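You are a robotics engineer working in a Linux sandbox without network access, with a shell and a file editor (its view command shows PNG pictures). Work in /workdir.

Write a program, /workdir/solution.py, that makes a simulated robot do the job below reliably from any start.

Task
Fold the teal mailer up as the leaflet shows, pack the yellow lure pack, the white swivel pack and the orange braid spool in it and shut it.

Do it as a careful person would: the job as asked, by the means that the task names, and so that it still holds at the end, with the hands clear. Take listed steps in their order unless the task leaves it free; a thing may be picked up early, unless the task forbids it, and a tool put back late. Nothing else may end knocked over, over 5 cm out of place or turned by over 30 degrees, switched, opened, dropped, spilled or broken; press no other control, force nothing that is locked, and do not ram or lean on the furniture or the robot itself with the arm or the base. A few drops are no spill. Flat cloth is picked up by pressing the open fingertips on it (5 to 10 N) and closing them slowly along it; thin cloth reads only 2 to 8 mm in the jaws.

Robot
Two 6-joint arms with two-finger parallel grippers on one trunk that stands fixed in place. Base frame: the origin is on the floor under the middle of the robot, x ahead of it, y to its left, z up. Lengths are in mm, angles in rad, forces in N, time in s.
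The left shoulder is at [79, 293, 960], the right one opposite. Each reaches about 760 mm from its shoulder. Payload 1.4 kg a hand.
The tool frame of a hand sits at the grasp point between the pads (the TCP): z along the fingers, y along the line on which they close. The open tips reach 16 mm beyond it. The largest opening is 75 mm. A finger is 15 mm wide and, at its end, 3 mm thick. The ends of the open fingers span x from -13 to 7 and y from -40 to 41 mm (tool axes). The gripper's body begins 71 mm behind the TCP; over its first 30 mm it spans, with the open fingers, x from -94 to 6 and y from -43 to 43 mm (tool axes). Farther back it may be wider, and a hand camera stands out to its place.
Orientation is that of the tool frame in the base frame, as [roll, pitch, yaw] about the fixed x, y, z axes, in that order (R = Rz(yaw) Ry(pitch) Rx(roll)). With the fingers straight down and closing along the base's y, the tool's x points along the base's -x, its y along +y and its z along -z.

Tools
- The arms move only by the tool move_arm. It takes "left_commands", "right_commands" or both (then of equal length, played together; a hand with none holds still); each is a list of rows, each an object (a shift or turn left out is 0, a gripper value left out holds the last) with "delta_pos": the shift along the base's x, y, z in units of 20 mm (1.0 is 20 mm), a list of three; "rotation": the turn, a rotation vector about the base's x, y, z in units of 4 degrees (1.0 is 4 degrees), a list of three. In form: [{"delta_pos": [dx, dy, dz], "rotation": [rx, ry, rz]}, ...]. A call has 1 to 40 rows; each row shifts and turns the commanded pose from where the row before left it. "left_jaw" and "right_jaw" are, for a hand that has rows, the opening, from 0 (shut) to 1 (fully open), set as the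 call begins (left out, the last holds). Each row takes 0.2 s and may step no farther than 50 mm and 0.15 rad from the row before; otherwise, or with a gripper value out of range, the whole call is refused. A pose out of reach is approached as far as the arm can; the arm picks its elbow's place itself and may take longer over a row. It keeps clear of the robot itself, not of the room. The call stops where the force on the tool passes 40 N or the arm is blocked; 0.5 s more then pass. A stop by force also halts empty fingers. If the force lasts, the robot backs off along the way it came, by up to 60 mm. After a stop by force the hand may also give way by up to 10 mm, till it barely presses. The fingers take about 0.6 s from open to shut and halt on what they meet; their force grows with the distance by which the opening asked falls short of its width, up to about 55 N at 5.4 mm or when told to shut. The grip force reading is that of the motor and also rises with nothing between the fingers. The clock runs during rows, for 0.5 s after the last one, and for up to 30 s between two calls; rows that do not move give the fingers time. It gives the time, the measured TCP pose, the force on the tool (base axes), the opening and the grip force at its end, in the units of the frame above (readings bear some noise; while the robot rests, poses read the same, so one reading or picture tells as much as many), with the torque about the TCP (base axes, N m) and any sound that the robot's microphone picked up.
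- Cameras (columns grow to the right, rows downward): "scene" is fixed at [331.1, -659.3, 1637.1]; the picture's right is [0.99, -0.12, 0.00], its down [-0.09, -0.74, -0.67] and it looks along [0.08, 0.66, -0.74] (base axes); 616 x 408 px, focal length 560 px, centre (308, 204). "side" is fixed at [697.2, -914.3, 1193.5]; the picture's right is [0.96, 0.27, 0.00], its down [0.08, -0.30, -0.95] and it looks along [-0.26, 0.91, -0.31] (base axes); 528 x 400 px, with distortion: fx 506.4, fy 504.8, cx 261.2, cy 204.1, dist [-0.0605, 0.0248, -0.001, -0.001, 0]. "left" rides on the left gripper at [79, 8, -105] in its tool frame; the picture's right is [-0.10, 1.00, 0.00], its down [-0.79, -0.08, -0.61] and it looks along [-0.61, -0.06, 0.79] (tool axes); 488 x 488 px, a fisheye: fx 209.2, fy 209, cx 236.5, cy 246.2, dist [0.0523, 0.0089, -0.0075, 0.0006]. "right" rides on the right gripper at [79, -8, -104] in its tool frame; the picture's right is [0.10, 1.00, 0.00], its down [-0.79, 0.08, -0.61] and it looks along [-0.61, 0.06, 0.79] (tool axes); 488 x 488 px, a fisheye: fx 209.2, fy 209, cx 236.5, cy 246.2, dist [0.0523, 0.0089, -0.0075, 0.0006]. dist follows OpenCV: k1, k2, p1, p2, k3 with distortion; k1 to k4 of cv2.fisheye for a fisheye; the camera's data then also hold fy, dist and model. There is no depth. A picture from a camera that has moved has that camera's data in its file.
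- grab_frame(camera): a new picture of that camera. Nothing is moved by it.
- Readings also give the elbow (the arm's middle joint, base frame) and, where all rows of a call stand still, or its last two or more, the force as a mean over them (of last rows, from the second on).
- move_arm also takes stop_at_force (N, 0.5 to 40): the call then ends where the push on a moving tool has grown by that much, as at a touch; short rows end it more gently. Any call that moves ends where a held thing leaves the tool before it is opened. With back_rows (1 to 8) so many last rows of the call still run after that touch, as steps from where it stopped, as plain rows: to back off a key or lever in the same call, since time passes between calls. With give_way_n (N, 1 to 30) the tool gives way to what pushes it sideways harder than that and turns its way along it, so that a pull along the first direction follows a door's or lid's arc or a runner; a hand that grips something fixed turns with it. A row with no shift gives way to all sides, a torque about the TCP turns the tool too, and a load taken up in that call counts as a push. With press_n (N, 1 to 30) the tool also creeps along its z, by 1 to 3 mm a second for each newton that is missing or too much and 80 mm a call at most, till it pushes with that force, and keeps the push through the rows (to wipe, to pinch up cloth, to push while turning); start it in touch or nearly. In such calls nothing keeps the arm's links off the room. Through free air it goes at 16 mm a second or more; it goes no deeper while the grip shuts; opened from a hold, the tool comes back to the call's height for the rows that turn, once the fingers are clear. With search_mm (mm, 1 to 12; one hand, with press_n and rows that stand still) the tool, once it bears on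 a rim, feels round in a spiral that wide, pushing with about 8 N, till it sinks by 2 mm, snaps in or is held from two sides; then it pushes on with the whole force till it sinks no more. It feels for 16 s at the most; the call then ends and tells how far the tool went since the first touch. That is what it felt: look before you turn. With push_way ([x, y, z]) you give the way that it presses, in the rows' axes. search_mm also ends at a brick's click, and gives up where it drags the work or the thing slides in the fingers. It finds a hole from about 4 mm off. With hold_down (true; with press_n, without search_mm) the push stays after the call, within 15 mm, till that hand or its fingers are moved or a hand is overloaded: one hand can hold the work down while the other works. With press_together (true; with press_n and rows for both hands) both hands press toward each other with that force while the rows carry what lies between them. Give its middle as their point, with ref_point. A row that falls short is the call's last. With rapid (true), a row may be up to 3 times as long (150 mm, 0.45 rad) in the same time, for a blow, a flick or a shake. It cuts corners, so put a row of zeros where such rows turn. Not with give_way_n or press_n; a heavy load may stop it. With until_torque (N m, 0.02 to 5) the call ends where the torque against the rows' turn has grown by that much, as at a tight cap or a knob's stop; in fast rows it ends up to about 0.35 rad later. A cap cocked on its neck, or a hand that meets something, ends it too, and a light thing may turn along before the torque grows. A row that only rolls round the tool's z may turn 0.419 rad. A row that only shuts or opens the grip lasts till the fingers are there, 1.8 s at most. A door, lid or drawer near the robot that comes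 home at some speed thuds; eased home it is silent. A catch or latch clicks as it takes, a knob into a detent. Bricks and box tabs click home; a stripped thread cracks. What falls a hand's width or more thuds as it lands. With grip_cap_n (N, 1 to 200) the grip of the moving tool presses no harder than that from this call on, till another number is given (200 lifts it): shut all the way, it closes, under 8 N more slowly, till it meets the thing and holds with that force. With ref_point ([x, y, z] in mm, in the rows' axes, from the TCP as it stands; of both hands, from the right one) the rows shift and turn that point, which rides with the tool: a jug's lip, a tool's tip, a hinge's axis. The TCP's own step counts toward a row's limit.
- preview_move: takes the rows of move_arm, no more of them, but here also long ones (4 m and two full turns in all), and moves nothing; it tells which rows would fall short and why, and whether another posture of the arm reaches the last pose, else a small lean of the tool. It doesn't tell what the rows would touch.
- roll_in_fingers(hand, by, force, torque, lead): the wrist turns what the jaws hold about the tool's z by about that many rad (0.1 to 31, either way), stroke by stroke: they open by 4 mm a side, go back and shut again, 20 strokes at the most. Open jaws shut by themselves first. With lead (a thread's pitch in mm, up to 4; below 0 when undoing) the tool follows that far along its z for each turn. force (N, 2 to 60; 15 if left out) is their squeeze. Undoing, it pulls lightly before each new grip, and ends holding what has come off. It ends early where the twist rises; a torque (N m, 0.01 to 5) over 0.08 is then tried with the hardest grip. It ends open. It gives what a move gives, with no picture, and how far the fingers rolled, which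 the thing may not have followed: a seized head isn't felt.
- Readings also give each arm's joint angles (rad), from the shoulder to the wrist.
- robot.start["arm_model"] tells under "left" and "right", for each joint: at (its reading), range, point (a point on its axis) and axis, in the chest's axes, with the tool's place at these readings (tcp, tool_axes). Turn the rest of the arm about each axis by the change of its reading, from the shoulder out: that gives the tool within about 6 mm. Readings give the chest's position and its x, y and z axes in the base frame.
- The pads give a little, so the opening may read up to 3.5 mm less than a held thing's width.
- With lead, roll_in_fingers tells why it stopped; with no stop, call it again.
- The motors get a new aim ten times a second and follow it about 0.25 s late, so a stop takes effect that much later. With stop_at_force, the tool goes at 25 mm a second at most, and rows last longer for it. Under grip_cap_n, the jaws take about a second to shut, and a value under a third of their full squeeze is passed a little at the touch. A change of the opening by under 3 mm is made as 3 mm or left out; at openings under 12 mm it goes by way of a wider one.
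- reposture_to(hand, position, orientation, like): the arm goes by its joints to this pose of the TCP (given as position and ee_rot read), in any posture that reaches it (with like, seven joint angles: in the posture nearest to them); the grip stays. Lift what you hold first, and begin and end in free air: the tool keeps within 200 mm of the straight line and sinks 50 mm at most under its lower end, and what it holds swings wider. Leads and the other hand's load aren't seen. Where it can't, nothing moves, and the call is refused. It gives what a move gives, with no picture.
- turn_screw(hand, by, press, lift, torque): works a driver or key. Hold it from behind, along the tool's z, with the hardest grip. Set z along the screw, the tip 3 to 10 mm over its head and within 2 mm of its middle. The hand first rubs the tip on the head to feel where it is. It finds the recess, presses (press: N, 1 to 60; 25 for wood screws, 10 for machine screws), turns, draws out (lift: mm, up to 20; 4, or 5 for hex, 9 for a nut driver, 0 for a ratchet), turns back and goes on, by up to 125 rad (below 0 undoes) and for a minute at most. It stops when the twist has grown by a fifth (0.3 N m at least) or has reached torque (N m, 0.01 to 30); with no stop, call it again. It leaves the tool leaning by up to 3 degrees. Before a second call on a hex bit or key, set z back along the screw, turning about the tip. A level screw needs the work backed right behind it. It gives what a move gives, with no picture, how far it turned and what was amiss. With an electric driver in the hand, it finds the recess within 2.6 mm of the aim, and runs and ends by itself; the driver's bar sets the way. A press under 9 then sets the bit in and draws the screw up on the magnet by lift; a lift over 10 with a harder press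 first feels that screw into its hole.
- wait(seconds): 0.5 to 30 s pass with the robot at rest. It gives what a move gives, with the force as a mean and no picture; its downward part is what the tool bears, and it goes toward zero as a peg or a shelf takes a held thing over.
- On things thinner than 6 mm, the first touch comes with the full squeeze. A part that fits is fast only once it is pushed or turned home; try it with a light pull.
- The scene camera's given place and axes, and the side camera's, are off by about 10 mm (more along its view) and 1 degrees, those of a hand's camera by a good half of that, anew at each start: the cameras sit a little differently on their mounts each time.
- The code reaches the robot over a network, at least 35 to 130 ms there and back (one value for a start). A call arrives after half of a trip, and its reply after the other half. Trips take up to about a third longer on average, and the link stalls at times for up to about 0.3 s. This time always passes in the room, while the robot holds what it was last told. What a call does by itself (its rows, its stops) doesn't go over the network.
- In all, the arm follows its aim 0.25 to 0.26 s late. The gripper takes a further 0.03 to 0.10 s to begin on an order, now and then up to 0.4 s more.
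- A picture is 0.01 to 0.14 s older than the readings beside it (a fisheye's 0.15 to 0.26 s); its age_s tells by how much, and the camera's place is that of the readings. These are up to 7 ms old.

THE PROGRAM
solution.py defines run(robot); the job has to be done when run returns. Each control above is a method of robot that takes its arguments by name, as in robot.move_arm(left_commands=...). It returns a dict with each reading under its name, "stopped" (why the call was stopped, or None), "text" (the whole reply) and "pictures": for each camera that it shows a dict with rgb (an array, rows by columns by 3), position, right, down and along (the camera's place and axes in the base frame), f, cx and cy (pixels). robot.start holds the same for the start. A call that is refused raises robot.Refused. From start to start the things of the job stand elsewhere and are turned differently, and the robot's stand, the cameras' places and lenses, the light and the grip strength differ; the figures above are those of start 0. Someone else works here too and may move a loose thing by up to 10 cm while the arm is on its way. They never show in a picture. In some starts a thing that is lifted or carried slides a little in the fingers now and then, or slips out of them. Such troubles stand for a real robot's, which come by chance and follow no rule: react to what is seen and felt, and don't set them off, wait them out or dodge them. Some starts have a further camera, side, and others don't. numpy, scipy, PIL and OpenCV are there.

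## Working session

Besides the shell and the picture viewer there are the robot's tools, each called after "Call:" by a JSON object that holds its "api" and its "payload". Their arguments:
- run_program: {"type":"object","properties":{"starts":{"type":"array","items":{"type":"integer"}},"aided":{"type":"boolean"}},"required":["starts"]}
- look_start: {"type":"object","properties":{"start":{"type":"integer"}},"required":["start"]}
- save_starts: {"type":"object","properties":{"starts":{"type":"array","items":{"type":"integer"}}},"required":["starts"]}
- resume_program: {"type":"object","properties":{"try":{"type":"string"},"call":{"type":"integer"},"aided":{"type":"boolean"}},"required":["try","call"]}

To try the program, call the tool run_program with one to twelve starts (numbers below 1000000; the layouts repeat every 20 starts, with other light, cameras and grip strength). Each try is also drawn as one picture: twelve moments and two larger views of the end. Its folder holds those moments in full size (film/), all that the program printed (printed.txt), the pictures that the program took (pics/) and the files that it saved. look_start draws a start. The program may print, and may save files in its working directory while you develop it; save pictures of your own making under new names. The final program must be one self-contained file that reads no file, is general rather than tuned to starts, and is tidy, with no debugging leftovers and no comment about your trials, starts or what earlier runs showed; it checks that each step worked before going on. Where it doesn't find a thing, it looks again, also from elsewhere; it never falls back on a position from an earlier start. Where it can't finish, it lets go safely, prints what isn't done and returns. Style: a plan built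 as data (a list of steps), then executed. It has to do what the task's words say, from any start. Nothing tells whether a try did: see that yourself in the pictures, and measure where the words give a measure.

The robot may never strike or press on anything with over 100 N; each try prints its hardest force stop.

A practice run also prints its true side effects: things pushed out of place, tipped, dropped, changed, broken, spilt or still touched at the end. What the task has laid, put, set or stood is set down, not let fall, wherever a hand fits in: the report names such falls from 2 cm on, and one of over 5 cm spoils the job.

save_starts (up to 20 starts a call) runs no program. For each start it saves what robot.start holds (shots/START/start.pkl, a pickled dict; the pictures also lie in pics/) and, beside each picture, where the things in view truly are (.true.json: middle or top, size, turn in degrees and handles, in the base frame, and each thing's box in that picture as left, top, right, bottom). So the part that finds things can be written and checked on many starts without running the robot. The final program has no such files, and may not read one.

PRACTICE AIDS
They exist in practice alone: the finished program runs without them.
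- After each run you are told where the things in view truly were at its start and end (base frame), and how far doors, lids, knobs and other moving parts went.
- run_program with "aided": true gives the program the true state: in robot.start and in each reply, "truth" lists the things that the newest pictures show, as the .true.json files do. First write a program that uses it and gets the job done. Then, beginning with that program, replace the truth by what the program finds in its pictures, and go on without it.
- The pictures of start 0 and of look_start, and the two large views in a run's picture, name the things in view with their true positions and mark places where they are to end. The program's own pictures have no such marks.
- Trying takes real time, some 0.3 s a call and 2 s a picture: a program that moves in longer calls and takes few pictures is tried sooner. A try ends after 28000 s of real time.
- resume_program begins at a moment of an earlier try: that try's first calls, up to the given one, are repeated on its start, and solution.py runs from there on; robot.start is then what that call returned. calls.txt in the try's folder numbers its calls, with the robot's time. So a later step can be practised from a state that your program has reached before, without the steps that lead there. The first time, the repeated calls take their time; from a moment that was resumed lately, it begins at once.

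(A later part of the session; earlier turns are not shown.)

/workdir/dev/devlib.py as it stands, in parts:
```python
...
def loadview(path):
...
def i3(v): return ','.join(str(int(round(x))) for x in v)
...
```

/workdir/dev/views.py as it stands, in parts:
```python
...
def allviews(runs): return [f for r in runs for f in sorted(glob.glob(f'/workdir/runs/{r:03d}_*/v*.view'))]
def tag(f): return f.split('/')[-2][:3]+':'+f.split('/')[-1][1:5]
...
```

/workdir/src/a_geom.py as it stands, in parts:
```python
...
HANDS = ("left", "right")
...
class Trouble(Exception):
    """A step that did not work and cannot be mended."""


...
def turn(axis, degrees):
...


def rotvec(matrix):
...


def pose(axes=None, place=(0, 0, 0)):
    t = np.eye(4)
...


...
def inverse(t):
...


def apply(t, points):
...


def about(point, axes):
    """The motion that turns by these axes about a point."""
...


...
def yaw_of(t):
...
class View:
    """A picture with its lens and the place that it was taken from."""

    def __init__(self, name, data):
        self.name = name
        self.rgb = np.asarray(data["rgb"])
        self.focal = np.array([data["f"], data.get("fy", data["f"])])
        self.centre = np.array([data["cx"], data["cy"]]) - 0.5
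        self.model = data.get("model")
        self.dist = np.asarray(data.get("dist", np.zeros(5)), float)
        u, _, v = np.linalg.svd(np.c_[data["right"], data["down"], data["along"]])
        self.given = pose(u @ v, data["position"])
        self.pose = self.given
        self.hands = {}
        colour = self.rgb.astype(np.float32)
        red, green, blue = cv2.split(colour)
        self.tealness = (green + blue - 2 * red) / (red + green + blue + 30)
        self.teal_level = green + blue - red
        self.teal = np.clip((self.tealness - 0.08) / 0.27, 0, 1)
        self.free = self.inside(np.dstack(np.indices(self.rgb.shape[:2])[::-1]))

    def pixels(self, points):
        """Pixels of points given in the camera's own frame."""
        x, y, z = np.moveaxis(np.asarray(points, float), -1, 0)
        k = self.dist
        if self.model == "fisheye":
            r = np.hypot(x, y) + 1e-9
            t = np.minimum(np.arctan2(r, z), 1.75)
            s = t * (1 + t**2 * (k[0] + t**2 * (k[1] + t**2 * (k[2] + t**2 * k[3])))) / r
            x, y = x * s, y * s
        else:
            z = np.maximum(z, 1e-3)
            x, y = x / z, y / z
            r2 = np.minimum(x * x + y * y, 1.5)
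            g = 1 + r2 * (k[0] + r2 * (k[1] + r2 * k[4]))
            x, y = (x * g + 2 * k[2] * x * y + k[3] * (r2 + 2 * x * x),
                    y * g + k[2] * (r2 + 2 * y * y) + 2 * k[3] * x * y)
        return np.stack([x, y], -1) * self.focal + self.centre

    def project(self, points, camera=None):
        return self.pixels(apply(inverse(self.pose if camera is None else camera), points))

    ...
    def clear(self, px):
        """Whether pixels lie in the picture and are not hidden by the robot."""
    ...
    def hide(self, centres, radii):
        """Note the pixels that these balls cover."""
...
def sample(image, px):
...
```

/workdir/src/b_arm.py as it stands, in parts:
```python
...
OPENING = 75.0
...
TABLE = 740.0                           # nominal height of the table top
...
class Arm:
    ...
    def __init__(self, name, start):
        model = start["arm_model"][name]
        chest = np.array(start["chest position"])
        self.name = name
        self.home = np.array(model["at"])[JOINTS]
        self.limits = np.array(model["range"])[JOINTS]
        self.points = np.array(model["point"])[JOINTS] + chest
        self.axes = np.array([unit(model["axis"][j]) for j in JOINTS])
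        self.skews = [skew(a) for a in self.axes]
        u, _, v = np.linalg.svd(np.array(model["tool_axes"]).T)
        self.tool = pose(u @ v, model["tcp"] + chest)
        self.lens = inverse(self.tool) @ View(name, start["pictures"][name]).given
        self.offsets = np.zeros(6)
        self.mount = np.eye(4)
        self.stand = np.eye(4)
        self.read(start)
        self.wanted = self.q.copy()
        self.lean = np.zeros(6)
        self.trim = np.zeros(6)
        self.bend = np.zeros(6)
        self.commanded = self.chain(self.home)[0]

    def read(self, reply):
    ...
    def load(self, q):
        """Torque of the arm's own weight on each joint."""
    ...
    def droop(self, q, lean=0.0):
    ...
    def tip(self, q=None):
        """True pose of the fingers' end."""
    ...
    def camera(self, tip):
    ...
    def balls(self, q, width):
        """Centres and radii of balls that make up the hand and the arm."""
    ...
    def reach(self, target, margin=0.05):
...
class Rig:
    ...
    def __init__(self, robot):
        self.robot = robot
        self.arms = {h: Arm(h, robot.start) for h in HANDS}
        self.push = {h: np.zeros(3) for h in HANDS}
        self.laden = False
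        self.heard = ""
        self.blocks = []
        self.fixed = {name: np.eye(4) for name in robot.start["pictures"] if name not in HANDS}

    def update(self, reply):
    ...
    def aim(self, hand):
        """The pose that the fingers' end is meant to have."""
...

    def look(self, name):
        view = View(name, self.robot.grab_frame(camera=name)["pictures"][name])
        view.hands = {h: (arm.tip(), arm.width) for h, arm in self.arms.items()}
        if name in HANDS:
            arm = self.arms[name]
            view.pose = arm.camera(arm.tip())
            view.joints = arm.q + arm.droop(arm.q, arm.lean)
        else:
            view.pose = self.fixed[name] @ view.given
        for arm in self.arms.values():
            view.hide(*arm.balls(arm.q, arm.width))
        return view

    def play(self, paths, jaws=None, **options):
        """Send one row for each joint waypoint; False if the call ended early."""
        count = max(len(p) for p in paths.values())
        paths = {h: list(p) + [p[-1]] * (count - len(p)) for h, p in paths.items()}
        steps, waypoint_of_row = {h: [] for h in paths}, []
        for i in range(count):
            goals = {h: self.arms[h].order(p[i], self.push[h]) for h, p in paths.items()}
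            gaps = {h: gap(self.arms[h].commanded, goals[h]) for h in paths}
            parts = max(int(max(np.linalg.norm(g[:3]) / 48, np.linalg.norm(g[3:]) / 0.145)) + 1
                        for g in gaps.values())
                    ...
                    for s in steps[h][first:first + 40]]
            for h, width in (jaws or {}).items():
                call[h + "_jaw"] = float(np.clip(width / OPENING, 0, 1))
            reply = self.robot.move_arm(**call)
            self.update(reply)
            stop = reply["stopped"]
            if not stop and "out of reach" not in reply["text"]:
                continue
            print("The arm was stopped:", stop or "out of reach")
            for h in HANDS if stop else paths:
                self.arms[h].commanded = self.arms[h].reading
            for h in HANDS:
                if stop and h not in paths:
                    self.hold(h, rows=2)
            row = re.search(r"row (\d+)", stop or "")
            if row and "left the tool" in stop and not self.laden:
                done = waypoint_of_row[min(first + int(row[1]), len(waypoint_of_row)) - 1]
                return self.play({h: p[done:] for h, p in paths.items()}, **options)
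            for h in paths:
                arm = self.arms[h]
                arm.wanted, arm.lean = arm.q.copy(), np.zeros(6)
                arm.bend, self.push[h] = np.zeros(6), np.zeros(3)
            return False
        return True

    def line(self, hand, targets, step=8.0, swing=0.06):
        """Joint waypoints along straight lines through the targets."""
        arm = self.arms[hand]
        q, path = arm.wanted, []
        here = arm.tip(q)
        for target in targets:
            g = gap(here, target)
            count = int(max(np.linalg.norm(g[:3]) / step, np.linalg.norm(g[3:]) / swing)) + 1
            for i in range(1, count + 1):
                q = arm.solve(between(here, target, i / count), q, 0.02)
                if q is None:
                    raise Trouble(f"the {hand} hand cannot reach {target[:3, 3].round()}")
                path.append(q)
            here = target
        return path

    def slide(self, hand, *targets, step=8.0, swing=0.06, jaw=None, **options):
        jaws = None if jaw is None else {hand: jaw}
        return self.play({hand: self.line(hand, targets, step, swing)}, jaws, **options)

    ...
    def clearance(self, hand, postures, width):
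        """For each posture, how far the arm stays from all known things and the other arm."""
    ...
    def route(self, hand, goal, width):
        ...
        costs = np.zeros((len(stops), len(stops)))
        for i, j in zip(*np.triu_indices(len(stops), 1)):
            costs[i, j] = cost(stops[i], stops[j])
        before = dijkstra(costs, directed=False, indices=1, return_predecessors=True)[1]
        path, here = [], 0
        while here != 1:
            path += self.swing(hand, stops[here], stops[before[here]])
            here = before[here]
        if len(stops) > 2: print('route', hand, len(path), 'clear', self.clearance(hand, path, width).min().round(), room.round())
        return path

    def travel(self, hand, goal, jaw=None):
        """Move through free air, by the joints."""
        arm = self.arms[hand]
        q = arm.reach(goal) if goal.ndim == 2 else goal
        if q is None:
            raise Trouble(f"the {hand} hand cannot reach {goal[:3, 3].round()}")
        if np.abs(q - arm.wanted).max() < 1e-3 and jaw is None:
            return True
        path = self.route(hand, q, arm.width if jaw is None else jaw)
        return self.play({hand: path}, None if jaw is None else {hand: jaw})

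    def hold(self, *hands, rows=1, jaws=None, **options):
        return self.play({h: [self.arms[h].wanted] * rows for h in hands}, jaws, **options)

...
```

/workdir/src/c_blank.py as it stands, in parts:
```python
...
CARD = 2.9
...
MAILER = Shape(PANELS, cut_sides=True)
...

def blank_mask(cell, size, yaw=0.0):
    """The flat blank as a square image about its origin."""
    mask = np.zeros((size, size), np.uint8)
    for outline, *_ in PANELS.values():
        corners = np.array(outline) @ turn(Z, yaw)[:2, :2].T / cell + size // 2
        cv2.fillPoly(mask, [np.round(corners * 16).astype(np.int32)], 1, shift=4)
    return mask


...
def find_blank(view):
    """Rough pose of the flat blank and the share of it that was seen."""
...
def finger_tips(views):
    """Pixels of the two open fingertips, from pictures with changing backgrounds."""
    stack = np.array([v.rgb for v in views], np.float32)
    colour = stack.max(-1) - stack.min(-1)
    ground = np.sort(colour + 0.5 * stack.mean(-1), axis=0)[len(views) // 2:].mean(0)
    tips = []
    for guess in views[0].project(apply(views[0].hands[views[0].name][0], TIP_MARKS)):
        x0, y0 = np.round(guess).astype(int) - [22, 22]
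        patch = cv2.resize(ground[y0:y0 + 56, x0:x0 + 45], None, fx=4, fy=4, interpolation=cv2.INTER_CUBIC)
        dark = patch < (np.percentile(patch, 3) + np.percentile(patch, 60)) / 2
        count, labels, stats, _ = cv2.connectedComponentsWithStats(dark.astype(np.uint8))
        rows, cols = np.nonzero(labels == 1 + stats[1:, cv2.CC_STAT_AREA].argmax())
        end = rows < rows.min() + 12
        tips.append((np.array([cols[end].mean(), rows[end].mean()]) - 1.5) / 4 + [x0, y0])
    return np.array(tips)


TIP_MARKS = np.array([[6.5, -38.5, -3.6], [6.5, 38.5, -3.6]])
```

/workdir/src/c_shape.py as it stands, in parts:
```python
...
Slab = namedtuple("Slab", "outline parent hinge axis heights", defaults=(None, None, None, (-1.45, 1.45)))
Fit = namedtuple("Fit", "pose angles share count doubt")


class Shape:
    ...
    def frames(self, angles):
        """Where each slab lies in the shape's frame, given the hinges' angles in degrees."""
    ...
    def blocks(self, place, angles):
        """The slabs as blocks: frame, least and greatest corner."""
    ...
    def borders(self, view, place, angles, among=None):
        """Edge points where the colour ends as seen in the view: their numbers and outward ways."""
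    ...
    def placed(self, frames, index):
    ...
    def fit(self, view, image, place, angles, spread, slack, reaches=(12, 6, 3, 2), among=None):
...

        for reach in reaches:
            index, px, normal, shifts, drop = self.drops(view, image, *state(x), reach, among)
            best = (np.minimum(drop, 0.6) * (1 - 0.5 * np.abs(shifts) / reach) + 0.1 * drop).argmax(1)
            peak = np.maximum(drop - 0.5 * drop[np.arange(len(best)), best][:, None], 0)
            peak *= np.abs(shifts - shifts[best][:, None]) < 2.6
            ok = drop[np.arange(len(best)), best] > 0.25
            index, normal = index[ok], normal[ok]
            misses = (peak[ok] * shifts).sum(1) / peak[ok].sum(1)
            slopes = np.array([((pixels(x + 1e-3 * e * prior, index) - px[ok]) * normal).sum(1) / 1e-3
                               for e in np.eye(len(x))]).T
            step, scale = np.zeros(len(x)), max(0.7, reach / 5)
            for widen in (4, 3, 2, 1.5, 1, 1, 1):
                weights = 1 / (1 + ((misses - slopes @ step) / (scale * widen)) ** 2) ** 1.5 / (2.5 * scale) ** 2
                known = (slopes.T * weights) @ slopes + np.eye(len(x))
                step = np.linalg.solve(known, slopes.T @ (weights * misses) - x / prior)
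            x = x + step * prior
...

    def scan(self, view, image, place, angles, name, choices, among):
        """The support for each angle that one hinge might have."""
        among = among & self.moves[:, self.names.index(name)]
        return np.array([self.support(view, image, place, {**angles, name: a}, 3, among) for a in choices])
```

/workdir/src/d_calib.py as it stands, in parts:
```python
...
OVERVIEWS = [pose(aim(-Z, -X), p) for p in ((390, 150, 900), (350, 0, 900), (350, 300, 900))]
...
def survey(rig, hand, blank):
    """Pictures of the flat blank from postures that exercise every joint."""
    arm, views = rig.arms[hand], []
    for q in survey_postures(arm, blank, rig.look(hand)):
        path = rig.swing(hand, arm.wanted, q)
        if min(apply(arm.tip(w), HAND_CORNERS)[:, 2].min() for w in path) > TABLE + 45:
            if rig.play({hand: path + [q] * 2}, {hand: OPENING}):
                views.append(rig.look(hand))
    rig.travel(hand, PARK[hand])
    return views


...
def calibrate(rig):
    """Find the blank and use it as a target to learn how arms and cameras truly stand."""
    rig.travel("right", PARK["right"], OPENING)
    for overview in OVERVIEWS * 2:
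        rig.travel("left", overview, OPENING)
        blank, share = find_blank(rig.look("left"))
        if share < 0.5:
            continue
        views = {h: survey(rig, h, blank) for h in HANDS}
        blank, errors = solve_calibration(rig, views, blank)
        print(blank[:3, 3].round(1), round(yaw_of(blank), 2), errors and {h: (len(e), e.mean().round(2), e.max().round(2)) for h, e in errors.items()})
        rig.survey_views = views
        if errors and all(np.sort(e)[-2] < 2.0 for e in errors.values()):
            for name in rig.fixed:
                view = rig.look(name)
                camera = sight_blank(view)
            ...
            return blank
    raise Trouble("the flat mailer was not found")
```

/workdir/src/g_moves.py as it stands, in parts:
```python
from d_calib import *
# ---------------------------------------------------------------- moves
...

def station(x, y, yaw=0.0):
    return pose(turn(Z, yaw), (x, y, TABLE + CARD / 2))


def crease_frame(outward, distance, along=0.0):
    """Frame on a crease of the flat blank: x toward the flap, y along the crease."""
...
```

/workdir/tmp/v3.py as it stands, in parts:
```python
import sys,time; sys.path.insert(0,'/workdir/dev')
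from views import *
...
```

```bash
cd /workdir/src; python - <<'E'
import re
s=open('c_shape.py').read()
s=s.replace("misses = (peak[ok] * shifts).sum(1) / peak[ok].sum(1)","misses = (peak[ok] * shifts).sum(1) / peak[ok].sum(1) + BLEED")
s=s.replace('''Fit = namedtuple("Fit", "pose angles share count doubt")
''','''Fit = namedtuple("Fit", "pose angles share count doubt")
BLEED = 0.35        # pixels by which a coloured area looks too small
''')
i=s.index("    def scan(")
s=s[:i]+'''    def scan(self, view, image, place, angles, names, choices, among):
        """The support for each angle that some hinges, turning alike, might have."""
        among = among & self.moves[:, self.names.index(names[0])]
        return np.array([self.support(view, image, place, {**angles, **dict.fromkeys(names, a)}, 3, among)
                         for a in choices])

    def search(self, view, image, place, angles, far, cell, turns, among=None):
        """Places on the table, the best first, where the shape's borders match the picture."""
        index, outward = self.borders(view, place, angles, among)
        points = self.placed(inverse(view.pose) @ place @ np.array(list(self.frames(angles).values())), index)
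        outward *= 0.8 * cell / np.linalg.norm(outward, axis=1, keepdims=True)
        pairs = apply(view.pose, [points - outward, points + outward])[:, ::1 + len(index) // 150]
        steps = np.arange(-far, far + 1, cell)
        shifts = np.array([(x, y, 0) for x in steps for y in steps])
        found = []
        for yaw in turns:
            turned = about(place[:3, 3], turn(Z, yaw))
            px = view.project(apply(turned, pairs) + shifts[:, None, None])
            inner, outer = np.moveaxis(sample(image, px), 1, 0)
            scores = ((inner * (1.3 - outer) - 0.3) * view.clear(px).all(1)).sum(1)
            scores -= 0.1 * np.linalg.norm(shifts, axis=1) / cell
            found += [(scores[i], pose(place=shifts[i]) @ turned @ place) for i in np.argsort(-scores)[:2]]
        return [place for _, place in sorted(found, key=lambda f: -f[0])]
'''
open('c_shape.py','w').write(s)
s=open('g_moves.py').read()
st='''def station(x, y, yaw=0.0):
    return pose(turn(Z, yaw), (x, y, TABLE + CARD / 2))


'''
s=s.replace(st,'').replace('from d_calib import *','from e_job import *')
open('g_moves.py','w').write(s)
s=open('c_blank.py').read()
s=s.replace('def blank_mask(',st+'def blank_mask(')
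open('c_blank.py','w').write(s)
E
cat > e_job.py <<'E'
from d_calib import *
# ---------------------------------------------------------------- keeping track of the mailer

MAILER_SPREAD = np.array([6, 6, 2.5, 0.012, 0.012, 0.035])


def sight_mailer(view, place, angles, unknown):
    """Fit the mailer near a place; `unknown` gives a range for each crease that may have turned."""
    angles = dict(angles)
    chains = {name: [name.replace("inner", "rim"), name] if "inner" in name else [name] for name in unknown}

    def settled(names):
        return ~MAILER.moves[:, [MAILER.names.index(n) for name in names for n in chains[name]]].any(1)

    def slack(among):
        return {n: 4.0 if abs(a) > 3 or n in unknown else 1.0 for n, a in angles.items() if among[MAILER.names.index(n)]}

    waiting = sorted(unknown, key=MAILER.names.index)
    fit = MAILER.fit(view, view.teal, place, angles, MAILER_SPREAD, slack(settled(waiting)), among=settled(waiting))
    angles, sure = fit.angles, {}
    while waiting:
        name = waiting.pop(0)
        choices = np.arange(*unknown[name], 4.0 / len(chains[name]))
        support = MAILER.scan(view, view.teal, fit.pose, angles, chains[name], choices, settled(waiting))
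        best = choices[support.argmax()]
        sure[name] = support.max() - max(support[np.abs(choices - best) > 15].max(initial=0), 0)
        angles.update(dict.fromkeys(chains[name], best))
    if unknown:
        place = station(*fit.pose[:2, 3], yaw_of(fit.pose))
        start = MAILER.fit(view, view.teal, place, angles, MAILER_SPREAD, slack(settled([])), (6, 3, 2))
        fit = start
    return fit, sure
E
cat > ../tmp/v4.py <<'E'
import sys,time; sys.path.insert(0,'/workdir/dev')
from views import *
rng=np.random.default_rng(0)
R={'front':(-8,112),'back':(-8,112),'lid':(-30,100),'tuck':(-8,125),'ear':(-60,125),'outer':(-8,100),'inner':(-4,98),'wing':(-30,125)}
far=float(os.environ.get('FAR',10))
for f in allviews(map(int,sys.argv[1:])):
    v=loadview(f); t=v.truth; a=t['angles']; p=t['prior'][1]
    if t['tag']=='find' or t['prior'][0] is None: continue
    unk={k:R[k.split()[-1]] for k in a if abs(a[k]-p[k])>7 and 'rim' not in k}
    B=t['box']; d=rng.normal(size=3); d[:2]*=far/np.hypot(*d[:2]); prior=station(B[0,3]+d[0],B[1,3]+d[1],yaw_of(B)+d[2]*far/6)
    t0=time.process_time()
    among=~MAILER.moves[:,[MAILER.names.index(n.replace('inner','rim')) for n in unk]].any(1)
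    if far<20: c=MAILER.search(v,v.teal,prior,p,16,4,(-6,-3,0,3,6),among)
    else: c=MAILER.search(v,v.teal,prior,p,120,10,range(-35,36,7),among)
    t1=time.process_time()
    fit,sure=sight_mailer(v,c[0],p,unk)
    e=inverse(B)@fit.pose
    print(tag(f),v.name[0],t['tag'][:5],i3(apply(inverse(B),c[0][:3,3])[:2]),'e',i3(e[:3,3]),i3(np.degrees(rotvec(e[:3,:3]))),f"{fit.share:.2f} {fit.count}",
      ' '.join(f"{''.join(w[0] for w in k.split())}={fit.angles[k]:.0f}/{a[k]:.0f}"+(f"({sure[k]:.0f},{fit.doubt[k]:.1f})" if k in sure else '') for k in a if k in unk or abs(fit.angles[k]-a[k])>5),f"{t1-t0:.1f} {time.process_time()-t1:.1f}")
E
cd ..; python tmp/v4.py 44 48 50 55 58 60 61
```

```text
044:0082 l blank -5,-3 e -4,-1,-2 0,0,1 0.97 367  0.0 0.1
044:0094 l blank -3,6 e -4,4,0 0,0,1 0.95 267  0.0 0.1
044:0103 l blank -1,4 e -2,2,-2 1,0,0 0.97 359  0.0 0.1
044:0115 l blank 0,5 e -2,5,1 0,0,1 0.93 217  0.0 0.0
044:0124 l blank 0,6 e 1,3,0 0,0,1 0.98 276  0.0 0.1
044:0133 l blank 4,7 e 1,3,-1 0,0,1 0.97 278  0.0 0.1
044:0135 l glanc -1,9 e -3,1,-3 0,0,1 0.93 244  0.0 0.1
044:0156 l front 0,3 e -1,1,-1 0,0,0 0.92 163 f=13/14(26,2.0) 0.0 0.1
044:0158 l glanc 2,6 e 2,6,-2 0,0,-1 0.88 153  0.0 0.0
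044:0176 l tuck  1,5 e 0,3,-1 0,0,0 0.96 121 t=14/17(4,2.6) 0.0 0.1
048:0179 r glanc 7,4 e 4,1,0 1,0,1 0.84 211  0.0 0.1
048:0183 l glanc -1,-1 e -3,1,-2 0,0,0 0.96 257  0.0 0.1
048:0210 r glanc -4,11 e -3,4,-3 0,0,0 0.75 122 b=67/66(19,1.1) 0.0 0.1
048:0237 r glanc -2,1 e -1,2,-1 0,0,1 0.69 181 b=42/95(0,1.9) l=10/-10(-10,2.8) lbe=39/-39(9,1.8) rbe=100/-39(6,2.7) 0.0 0.3
048:0242 l glanc -3,0 e -3,0,-2 0,0,1 0.89 158  0.0 0.1
048:0247 r glanc -3,-1 e -1,0,-1 0,0,1 0.94 235  0.0 0.1
048:0283 r glanc 2,0 e 2,0,-1 0,0,1 0.93 335 f=82/83(48,0.8) 0.0 0.1
048:0288 l glanc 0,-2 e -3,0,0 0,0,1 0.89 209  0.0 0.1
048:0303 l side 2,-1 e 3,-4,1 0,0,0 0.96 386  0.0 0.1
048:0306 r glanc 5,-1 e 3,-3,0 0,0,-1 0.96 266  0.0 0.1
048:0313 l side 9,-9 e 3,-5,3 0,0,-1 0.98 337  0.0 0.1
048:0325 l side 0,2 e 0,-1,-2 0,0,0 0.98 320 lfe=81/84(13,1.7) 0.0 0.1
048:0328 l side 0,-2 e 0,-2,-1 0,0,0 0.98 320  0.0 0.1
048:0342 l side 2,4 e 2,-1,0 0,0,0 0.98 342 lbe=76/76(21,0.9) 0.0 0.1
048:0351 l glanc 1,-1 e 0,-1,0 0,0,0 0.94 274  0.0 0.1
048:0361 r side 3,4 e 2,5,3 0,0,0 0.96 326  0.0 0.1
048:0373 r side 4,2 e 2,-3,1 -1,0,1 0.98 335 rfe=79/83(12,2.1) 0.0 0.2
048:0376 r side 3,3 e 2,1,0 0,0,0 0.98 322  0.0 0.0
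048:0390 r side 7,1 e 3,-2,2 -1,0,1 0.97 347 rbe=78/78(19,1.0) 0.0 0.2
048:0393 r side 1,-1 e 2,0,0 0,0,0 0.97 360  0.0 0.1
048:0417 r glanc -2,2 e 0,2,0 0,0,0 0.93 293 b=83/91(60,1.2) rfe=83/90 rbe=66/90(3,1.0) ro=90/90(16,0.8) ri=11/11(6,2.8) 0.0 0.3
048:0449 r side 3,-1 e 1,3,2 0,-1,2 0.90 286 rbe=90/84 ro=49/50(15,0.7) rr=63/54 ri=63/61(10,3.4) 0.0 0.2
048:0458 r glanc 3,-2 e 3,0,1 0,-1,0 0.98 216  0.0 0.1
048:0466 l side 7,-5 e 4,-5,1 0,0,0 0.94 310  0.0 0.1
048:0485 l glanc 7,-2 e 2,-2,1 0,0,1 0.90 258 lfe=84/90 lbe=66/90(5,1.0) lo=91/90(20,0.9) li=11/11(3,2.9) 0.0 0.2
048:0515 l side 3,-5 e 1,-4,1 0,0,-1 0.92 268 lr=94/70 li=94/108(9,2.9) 0.0 0.2
050:0393 r side 2,2 e 2,0,0 0,0,0 0.98 358  0.0 0.1
050:0417 r glanc 4,10 e 3,3,3 0,0,0 0.92 295 b=83/91(40,1.3) rfe=83/90 rbe=65/90(1,1.2) ro=90/90(3,0.8) ri=11/10(2,2.8) 0.0 0.3
050:0452 r side 3,9 e 1,6,3 0,0,1 0.96 303 ri=94/87(10,3.0) 0.0 0.2
050:0461 r glanc -1,4 e -2,4,-1 0,0,1 0.99 209  0.0 0.1
050:0468 l side 3,-5 e 4,-5,2 0,-1,0 0.97 280  0.0 0.0
050:0487 l glanc 2,-1 e 3,-1,1 0,0,1 0.93 264 lfe=84/90 lbe=63/90(3,1.4) lo=90/90(21,0.9) li=11/10(3,2.9) ro=96/90 0.0 0.2
050:0526 l side 2,-6 e 2,-4,1 0,0,0 0.94 242 li=94/89(9,2.9) ro=95/90 0.0 0.2
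055:0686 r side 1,1 e 2,1,0 0,0,0 0.88 216  0.0 0.1
055:0709 r side 7,1 e 4,0,1 0,0,-1 0.86 236 lo=96/90 rw=95/95(12,1.5) 0.0 0.1
055:0718 r glanc 4,7 e 1,6,-1 0,0,1 0.95 196  0.0 0.1
055:0727 l side 2,-4 e 2,-5,0 0,0,0 0.85 184  0.0 0.1
055:0750 l side 2,-6 e 4,-3,0 0,0,1 0.87 232 lw=96/95(18,1.6) 0.0 0.1
055:0756 r glanc 0,9 e 2,6,1 0,-1,0 0.94 173  0.0 0.1
055:0777 l glanc -2,-1 e -2,-1,0 0,0,0 0.98 207  0.0 0.0
058:0758 l front 5,2 e 6,2,-1 0,0,0 0.89 356  0.0 0.1
058:0779 l front 4,2 e 5,4,0 1,0,0 0.88 377 l=34/34(78,2.2) 0.0 0.2
060:0794 l glanc -1,1 e 1,0,-1 0,0,0 0.95 155  0.0 0.1
060:0800 l glanc 6,-2 e 5,-2,-1 0,0,0 0.83 141 l=55/54(12,1.4) t=114/114(0,2.6) 0.0 0.2
060:0804 l glanc 4,-1 e 5,-1,-1 0,0,0 0.69 130 l=55/61 0.0 0.0
060:0814 l glanc -1,-1 e 1,-2,0 0,0,0 0.86 126 l=59/91(2,3.6) t=105/88(13,1.5) 0.0 0.2
060:0816 l glanc -1,1 e 0,-1,-1 0,0,0 0.97 117  0.0 0.0
061:0145 l blank -5,5 e -5,6,-4 0,1,1 0.84 335  0.0 0.1
061:0154 l blank -9,7 e -9,6,-3 0,1,1 0.91 384  0.0 0.1
061:0166 l blank -3,10 e -3,9,-1 0,0,1 0.91 300  0.0 0.1
061:0175 l blank -2,8 e -2,11,-1 0,0,2 0.97 337  0.0 0.1
061:0184 l blank 0,8 e 0,9,-3 0,0,1 0.95 376  0.0 0.1
061:0196 l blank 4,8 e 5,7,-1 0,0,1 0.84 211  0.0 0.0
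061:0205 l blank 6,7 e 8,5,-2 1,0,1 0.93 317  0.0 0.1
061:0215 l blank 9,4 e 8,4,-2 0,0,1 0.91 248  0.0 0.1
061:0224 l blank 11,1 e 9,2,-1 1,0,1 0.94 295  0.0 0.1
061:0226 l glanc 8,0 e 7,0,-3 0,0,1 0.88 251  0.0 0.1
061:0248 l front 8,6 e 8,1,-1 0,0,1 0.85 153 f=10/12(20,2.1) 0.0 0.1
061:0250 l glanc 9,5 e 10,5,-2 1,0,0 0.90 165  0.0 0.0
061:0267 l tuck  7,8 e 7,3,-1 1,0,1 0.97 157  0.0 0.0
061:0270 r glanc 9,-3 e 9,-1,-1 1,0,1 0.88 205  0.0 0.0
061:0274 l glanc 9,0 e 7,0,-3 0,0,1 0.94 255  0.0 0.1
061:0302 r glanc -3,-3 e 6,-1,-2 0,0,1 0.73 134 t=26/26(14,1.5) 0.0 0.1
061:0323 r glanc 4,1 e 7,1,-2 0,0,1 0.94 235  0.0 0.1
061:0328 l glanc 9,5 e 7,-1,-2 0,0,1 0.87 241  0.0 0.1
061:0333 r glanc 6,-1 e 7,-1,-1 0,0,0 0.92 196  0.0 0.0
061:0364 r glanc -1,0 e 6,-1,0 0,0,0 0.59 165 f=55/55(4,1.0) 0.0 0.1
061:0369 l glanc 7,2 e 6,0,-3 0,0,0 0.84 294  0.0 0.1
061:0384 l side 7,6 e 5,1,-2 0,0,0 0.91 178  0.0 0.0
```

```bash
cd /workdir/src; cat > e_job.py <<'E'
from d_calib import *
# ---------------------------------------------------------------- keeping track of the mailer

MAILER_SPREAD = np.array([6, 6, 2.5, 0.012, 0.012, 0.035])
CREASE_RANGES = {"front": (-8, 112), "back": (-8, 112), "lid": (-32, 100), "tuck": (-8, 125), "ear": (-60, 125),
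                 "outer": (-8, 100), "inner": (-4, 98), "wing": (-32, 125)}
# Camera places (seen from the spot looked at: azimuth, elevation, distance) that clear a standing lid.
HIGH_LOOKOUTS = (180, 62, 340), (150, 55, 340), (215, 55, 340)


def flattened(place):
    return station(*place[:2, 3], yaw_of(place))


def lookout(spot, azimuth, elevation, distance):
    """The hand's pose that has its camera look at a spot."""
    toward = turn(Z, azimuth) @ turn(-Y, elevation) @ X
    axes = aim(-toward, -Z)
    return pose(axes, spot + distance * toward - axes @ [79, 0, -120])


def creases_of(name):
    """A rim and its inner wall are taken to bend alike."""
    return [name.replace("inner", "rim"), name] if "inner" in name else [name]


def unmoved_by(names):
    return ~MAILER.moves[:, [MAILER.names.index(creases_of(n)[0]) for n in names]].any(1)


def sight_mailer(view, place, angles, unknown):
    """Fit the mailer near a place, trying all angles for the unknown creases; also gives
    the least margin by which such an angle beat its rivals."""
    def fitted(place, angles, among, reaches):
        slack = {n: 4.0 if abs(a) > 3 or n in unknown else 1.0 for n, a in angles.items()
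                 if among[MAILER.names.index(n)]}
        return MAILER.fit(view, view.teal, place, angles, MAILER_SPREAD, slack, reaches, among)

    fit = fitted(place, angles, unmoved_by(unknown), (12, 6, 3, 2))
    if not unknown:
        return fit, np.inf
    angles, margins = fit.angles, {}
    for name in (sorted(unknown, key=MAILER.names.index) * 2)[:2 * len(unknown) - 1]:
        choices = np.arange(*CREASE_RANGES[name.split()[-1]], 3.0 / len(creases_of(name)))
        support = MAILER.scan(view, view.teal, fit.pose, angles, creases_of(name), choices)
        best = choices[support.argmax()]
        margins[name] = support.max() - support[np.abs(choices - best) > 15].max()
        angles.update(dict.fromkeys(creases_of(name), best))
    return fitted(flattened(fit.pose), angles, unmoved_by([]), (6, 3, 2)), min(margins.values())


class Job:
    """What is known of the mailer and the things, and the ways to bring that up to date."""

    def __init__(self, rig):
        self.rig = rig
        self.box = None
        self.angles = dict.fromkeys(MAILER.names[1:], 0.0)
        self.unknown = set()        # creases that were worked on and not yet seen
        self.locked = set()         # sides whose tabs have clicked home
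        self.things = {}
        self.holder = None

    def expect(self, angles):
        """Note what creases were worked toward; the next pictures will tell."""
        self.angles.update(angles)
        self.unknown |= {n for n in angles if "rim" not in n}

    def place(self, box):
        self.box = box
        self.rig.blocks = MAILER.blocks(box, self.angles) + [
            (frame, (-55, -55, -30), (55, 55, 12)) for frame in self.things.values()]

    def see(self, view):
        """Look for the mailer in a picture, first nearby and then all over; whether it is there."""
        prior, among = flattened(self.box), unmoved_by(self.unknown)
        for far, cell, turns, count in ((16, 4, range(-6, 7, 3), 1), (130, 10, range(-35, 36, 7), 4)):
            places = MAILER.search(view, view.teal, prior, self.angles, far, cell, turns, among)[:count]
            fit, margin = max((sight_mailer(view, p, self.angles, self.unknown) for p in places),
                              key=lambda f: f[0].count * f[0].share)
            if fit.share > 0.6 and fit.count > 50:
                self.angles = fit.angles
                self.place(fit.pose)
                if margin > 2.5:
                    self.unknown = set()
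                return True
        return False

    def glance(self, hand):
        """Correct the mailer's place by a picture from where the working hand is."""
        before = self.box
        if not self.see(self.rig.look(hand)):
            raise Trouble("the mailer does not look as it should")
        if np.linalg.norm(gap(before, self.box) * [1, 1, 1, 150, 150, 150]) > 22:
            raise Trouble("the mailer has moved")

    def look_from(self, hand, target):
        q = self.rig.arms[hand].reach(target)
        if q is None or self.rig.clearance(hand, [q], self.rig.arms[hand].width)[0] < 15:
            return None
        self.rig.travel(hand, q)
        return self.rig.look(hand)

    def observe(self, hand, spot=None, azimuth=None, elevation=40, distance=250):
        """Look at a spot of the mailer, by default the hand's side, till nothing is in doubt."""
        spot = (0, SIGN[hand] * 55, 45) if spot is None else spot
        azimuth = SIGN[hand] * 129 if azimuth is None else azimuth
        targets = [flattened(self.box) @ lookout(spot, azimuth + swing, elevation + rise, distance)
                   for swing, rise in ((0, 0), (25, 10), (-30, 0))]
        targets += [lookout(self.box[:3, 3], *way) for way in HIGH_LOOKOUTS]
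        seen = 0
        for target in targets:
            view = self.look_from(hand, target)
            seen += view is not None and self.see(view)
            if seen and (not self.unknown or seen == 3):
                break
        if not seen:
            raise Trouble("the mailer was not found")
        self.unknown = set()

    def find_flat(self):
        """Find the flat blank, wherever it lies."""
        for overview in OVERVIEWS:
            self.rig.travel("left", overview, OPENING)
            view = self.rig.look("left")
            rough, share = find_blank(view)
            if share > 0.4:
                self.box = rough
                if self.see(view):
                    return
        raise Trouble("the flat mailer was not found")
E
python - <<'E'
s=open('c_shape.py').read()
s=s.replace('''    def scan(self, view, image, place, angles, names, choices, among):
        """The support for each angle that some hinges, turning alike, might have."""
        among = among & self.moves[:, self.names.index(names[0])]
''','''    def scan(self, view, image, place, angles, names, choices):
        """The support for each angle that some hinges, turning alike, might have."""
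        among = self.moves[:, self.names.index(names[0])]
''')
open('c_shape.py','w').write(s)
E
cat > ../tmp/v4.py <<'E'
import sys,time; sys.path.insert(0,'/workdir/dev')
from views import *
rng=np.random.default_rng(0)
far=float(os.environ.get('FAR',10))
class R: pass
for f in allviews(map(int,sys.argv[1:])):
    v=loadview(f); t=v.truth; a=t['angles']; p=t['prior'][1]
    if t['tag']=='find' or t['prior'][0] is None: continue
    unk={k:a[k]+rng.normal()*6 for k in a if abs(a[k]-p[k])>7}
    if far<20 and not unk: continue
    B=t['box']; d=rng.normal(size=3); d[:2]*=far/np.hypot(*d[:2]); prior=station(B[0,3]+d[0],B[1,3]+d[1],yaw_of(B)+np.clip(d[2],-2,2)*far/6)
    t0=time.process_time()
    job=Job(R()); job.box=prior; job.angles=dict(p); job.expect(unk); ok=job.see(v)
    e=inverse(B)@job.box
    if far>20 and ok and np.abs(e[:3,3]).max()<12 and abs(yaw_of(e))<3: print('.',end=''); continue
    print(tag(f),v.name[0],t['tag'][:5],ok,'e',i3(e[:3,3]),i3(np.degrees(rotvec(e[:3,:3]))),
      ' '.join(f"{''.join(w[0] for w in k.split())}={job.angles[k]:.0f}/{a[k]:.0f}" for k in a if k in unk or abs(job.angles[k]-a[k])>5),'UNSURE' if job.unknown else '',f"{time.process_time()-t0:.1f}")
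E
cd ..; python tmp/v4.py 44 48 50 55 58 60 61; FAR=90 python tmp/v4.py 44 48 50 55 58 60 61
```

```text
044:0156 l front True e -1,1,-1 0,0,0 f=13/14  0.1
044:0176 l tuck  True e 0,3,-1 0,0,0 t=15/17  0.1
048:0210 r glanc True e 0,-3,-3 0,0,2 b=67/66  0.2
048:0237 r glanc True e -3,2,1 0,0,1 b=92/95 l=-8/-10 lbe=-41/-39 rbe=-45/-39  0.7
048:0283 r glanc True e 2,0,-1 0,0,1 f=81/83  0.2
048:0325 l side True e 0,-1,-2 0,0,0 lfe=81/84  0.2
048:0342 l side True e 2,-1,0 0,0,0 lbe=76/76  0.2
048:0373 r side True e 2,-3,1 -1,0,1 rfe=78/83  0.2
048:0390 r side True e 3,-2,2 -1,0,1 rbe=78/78  0.2
048:0417 r glanc True e 0,2,0 0,0,0 b=83/91 rfe=83/90 rbe=66/90 ro=90/90 rr=12/14 ri=12/11  0.6
048:0449 r side True e 1,3,2 0,-1,2 rbe=90/84 ro=49/50 rr=62/54 ri=61/61 UNSURE 0.3
048:0485 l glanc True e 2,-2,1 0,0,1 lfe=84/90 lbe=66/90 lo=91/90 lr=11/12 li=11/11  0.5
048:0515 l side True e 1,-4,1 0,0,-1 lr=94/70 li=94/108  0.2
050:0417 r glanc True e 3,3,3 0,0,0 b=83/91 rfe=83/90 rbe=54/90 ro=50/90 rr=13/13 ri=12/10  0.7
050:0452 r side True e 1,6,3 0,0,1 rr=94/92 ri=94/87  0.2
050:0487 l glanc True e 3,-1,1 0,-1,1 lfe=84/90 lbe=64/90 lo=91/90 lr=11/12 li=11/10 ro=97/90  0.4
050:0526 l side True e 2,-4,1 0,0,0 lr=94/90 li=94/89 ro=95/90  0.2
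055:0709 r side True e 4,0,1 0,0,-1 lo=96/90 rw=94/95  0.2
055:0750 l side True e 4,-3,0 0,0,1 lw=96/95  0.2
058:0779 l front True e 5,4,0 1,0,0 l=34/34  0.2
060:0800 l glanc True e 5,-2,-1 0,0,0 l=55/54 t=94/114 UNSURE 0.3
060:0814 l glanc True e 0,-2,-1 0,0,0 l=31/91 t=97/88 UNSURE 0.3
061:0248 l front True e 8,1,-1 0,0,1 f=11/12  0.2
061:0302 r glanc True e 4,-1,-1 0,0,1 t=26/26  0.2
061:0364 r glanc False e -1,-10,0 0,0,-2 f=59/55 UNSURE 1.0
.......044:0156 l front False e 59,68,0 0,0,14 f=22/14 UNSURE 0.6
.044:0176 l tuck  False e -90,1,0 0,0,-3 t=14/17 UNSURE 0.7
.....................................................................
```

```bash
cd /workdir/src; python - <<'E'
s=open('e_job.py').read()
s=s.replace('def sight_mailer(view, place, angles, unknown):','def sight_mailer(view, place, angles, unknown, fixed):')
s=s.replace("                 if among[MAILER.names.index(n)]}","                 if among[MAILER.names.index(n)] and n not in fixed}")
s=s.replace("sight_mailer(view, p, self.angles, self.unknown) for p in places","sight_mailer(view, p, self.angles, self.unknown, self.fixed) for p in places")
s=s.replace("        self.locked = set()         # sides whose tabs have clicked home\n","        self.fixed = set()          # creases that cannot turn any more\n        self.locked = set()         # sides whose tabs have clicked home\n")
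s=s.replace('''        self.unknown |= {n for n in angles if "rim" not in n}
''','''        self.unknown |= {n for n in angles if "rim" not in n}
        self.fixed -= set(angles)
        self.place(self.box)

    def fix(self, angles):
        self.angles.update(angles)
        self.unknown -= set(angles)
        self.fixed |= set(angles)
''')
open('e_job.py','w').write(s)

s=open('b_arm.py').read()
old=s[s.index('            print("The arm was stopped:"'):s.index('    def line(self')]
new='''            for h in HANDS if stop else paths:
                self.arms[h].commanded = self.arms[h].reading
            for h in HANDS:
                if stop and h not in paths:
                    self.hold(h, rows=2)
            row = re.search(r"row (\\d+)", stop or "")
            if row and "left the tool" in stop and not self.laden:
                done = waypoint_of_row[min(first + int(row[1]), len(waypoint_of_row)) - 1]
                return self.play({h: p[done:] for h, p in paths.items()}, **options)
            for h in paths:
                arm = self.arms[h]
                arm.wanted, arm.lean = arm.q.copy(), np.zeros(6)
                arm.bend, self.push[h] = np.zeros(6), np.zeros(3)
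            raise Trouble(f"the arm was stopped: {stop or 'out of reach'}")

'''
s=s.replace(old,new)
s=s.replace('"""Send one row for each joint waypoint; False if the call ended early."""','"""Send one row for each joint waypoint."""')
s=s.replace("        if np.abs(q - arm.wanted).max() < 1e-3 and jaw is None:\n            return True\n","        if np.abs(q - arm.wanted).max() < 1e-3 and (jaw is None or abs(jaw - arm.width) < 3):\n            return\n")
s=s.replace("        return self.play({hand: path}, None if jaw is None else {hand: jaw})","        self.play({hand: path}, None if jaw is None else {hand: jaw})")
s=s.replace("        return self.play({hand: self.line","        self.play({hand: self.line").replace("        return self.play({h: [self.arms","        self.play({h: [self.arms")
s=s.replace("        if len(stops) > 2: print('route', hand, len(path), 'clear', self.clearance(hand, path, width).min().round(), room.round())\n","")
s=s.replace('''        self.fixed = {name: np.eye(4) for name in robot.start["pictures"] if name not in HANDS}\n''','')
old=s[s.index('    def look(self'):s.index('    def play(self')]
new='''    def look(self, hand):
        view, arm = View(self.robot.grab_frame(camera=hand)["pictures"][hand]), self.arms[hand]
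        view.tip, view.joints = arm.tip(), arm.q + arm.droop(arm.q, arm.lean)
        view.pose = arm.camera(view.tip)
        for arm in self.arms.values():
            view.hide(*arm.balls(arm.q, arm.width))
        return view

'''
s=s.replace(old,new).replace('View(name, start["pictures"][name]).given','View(start["pictures"][name]).pose')
open('b_arm.py','w').write(s)

s=open('a_geom.py').read()
s=s.replace('''    def __init__(self, name, data):
        self.name = name
''','''    def __init__(self, data):
''').replace('''        self.given = pose(u @ v, data["position"])
        self.pose = self.given
        self.hands = {}
''','''        self.pose = pose(u @ v, data["position"])
        self.tip = self.joints = None
''').replace('''        self.model = data.get("model")
''','').replace('np.asarray(data.get("dist", np.zeros(5)), float)','np.asarray(data["dist"], float)').replace('data.get("fy", data["f"])','data["fy"]')
old=s[s.index('        if self.model == "fisheye":\n            r ='):s.index('    def project(')]
new='''        r = np.hypot(x, y) + 1e-9
        t = np.minimum(np.arctan2(r, z), 1.75)
        s = t * (1 + t**2 * (k[0] + t**2 * (k[1] + t**2 * (k[2] + t**2 * k[3])))) / r
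        return np.stack([x * s, y * s], -1) * self.focal + self.centre

'''
s=s.replace(old,new)
s=s.replace('''        if self.model == "fisheye":
            ok &= np.linalg.norm(px - self.centre, axis=-1) < 1.16 * self.focal[0] - margin
        return ok
''','''        return ok & (np.linalg.norm(px - self.centre, axis=-1) < 1.16 * self.focal[0] - margin)
''').replace('"""A picture with its lens and the place that it was taken from."""','"""A hand camera\'s picture with its fisheye lens and the place that it was taken from."""')
s=s.replace('"""A step that did not work and cannot be mended."""','"""Something is not as a step needs it."""')
open('a_geom.py','w').write(s)

s=open('c_blank.py').read()
s=s.replace("apply(views[0].hands[views[0].name][0], TIP_MARKS)","apply(views[0].tip, TIP_MARKS)")
open('c_blank.py','w').write(s)

s=open('d_calib.py').read()
s=s.replace('''            if rig.play({hand: path + [q] * 2}, {hand: OPENING}):
                views.append(rig.look(hand))
''','''            rig.play({hand: path + [q] * 2}, {hand: OPENING})
            views.append(rig.look(hand))
''')
old=s[s.index("        rig.survey_views = views"):s.index('    raise Trouble("the flat mailer')]
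s=s.replace(old,'''        if errors and all(np.sort(e)[-2] < 3.0 for e in errors.values()):
            return blank
''')
open('d_calib.py','w').write(s)
E
python - <<'E'
import pickle,glob
for f in sorted(glob.glob('/workdir/shots/*/start.pkl'))[:20]:
    d=pickle.load(open(f,'rb')); print(d['pictures']['left'].get('model'),d['pictures']['right'].get('model'),d['pictures']['left']['rgb'].shape,round(d['pictures']['left']['f']),end=' | ')
E
grep -h "mean\|left'" /workdir/runs/061*/printed.txt | head -4; cat /workdir/runs/061*/calls.txt | tail -2
```

```text
fisheye fisheye (488, 488, 3) 209 | fisheye fisheye (488, 488, 3) 209 | fisheye fisheye (488, 488, 3) 209 | fisheye fisheye (488, 488, 3) 209 | fisheye fisheye (488, 488, 3) 209 | fisheye fisheye (488, 488, 3) 209 | fisheye fisheye (488, 488, 3) 209 | fisheye fisheye (488, 488, 3) 209 | fisheye fisheye (488, 488, 3) 209 | fisheye fisheye (488, 488, 3) 209 | fisheye fisheye (488, 488, 3) 209 | fisheye fisheye (488, 488, 3) 209 | fisheye fisheye (488, 488, 3) 209 | fisheye fisheye (488, 488, 3) 209 | fisheye fisheye (488, 488, 3) 209 | fisheye fisheye (488, 488, 3) 209 | fisheye fisheye (488, 488, 3) 209 | fisheye fisheye (488, 488, 3) 209 | fisheye fisheye (488, 488, 3) 209 | fisheye fisheye (488, 488, 3) 209 | [392.8 196.8 741.4] -16.31 {'left': (16, np.float64(0.78), np.float64(2.52)), 'right': (16, np.float64(0.9), np.float64(2.45))}
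[392.8 197.2 741.4] -16.28 {'left': (16, np.float64(0.68), np.float64(1.37)), 'right': (16, np.float64(0.86), np.float64(2.76))}
384 622.5 s grab_frame
385 626.2 s move_arm
```

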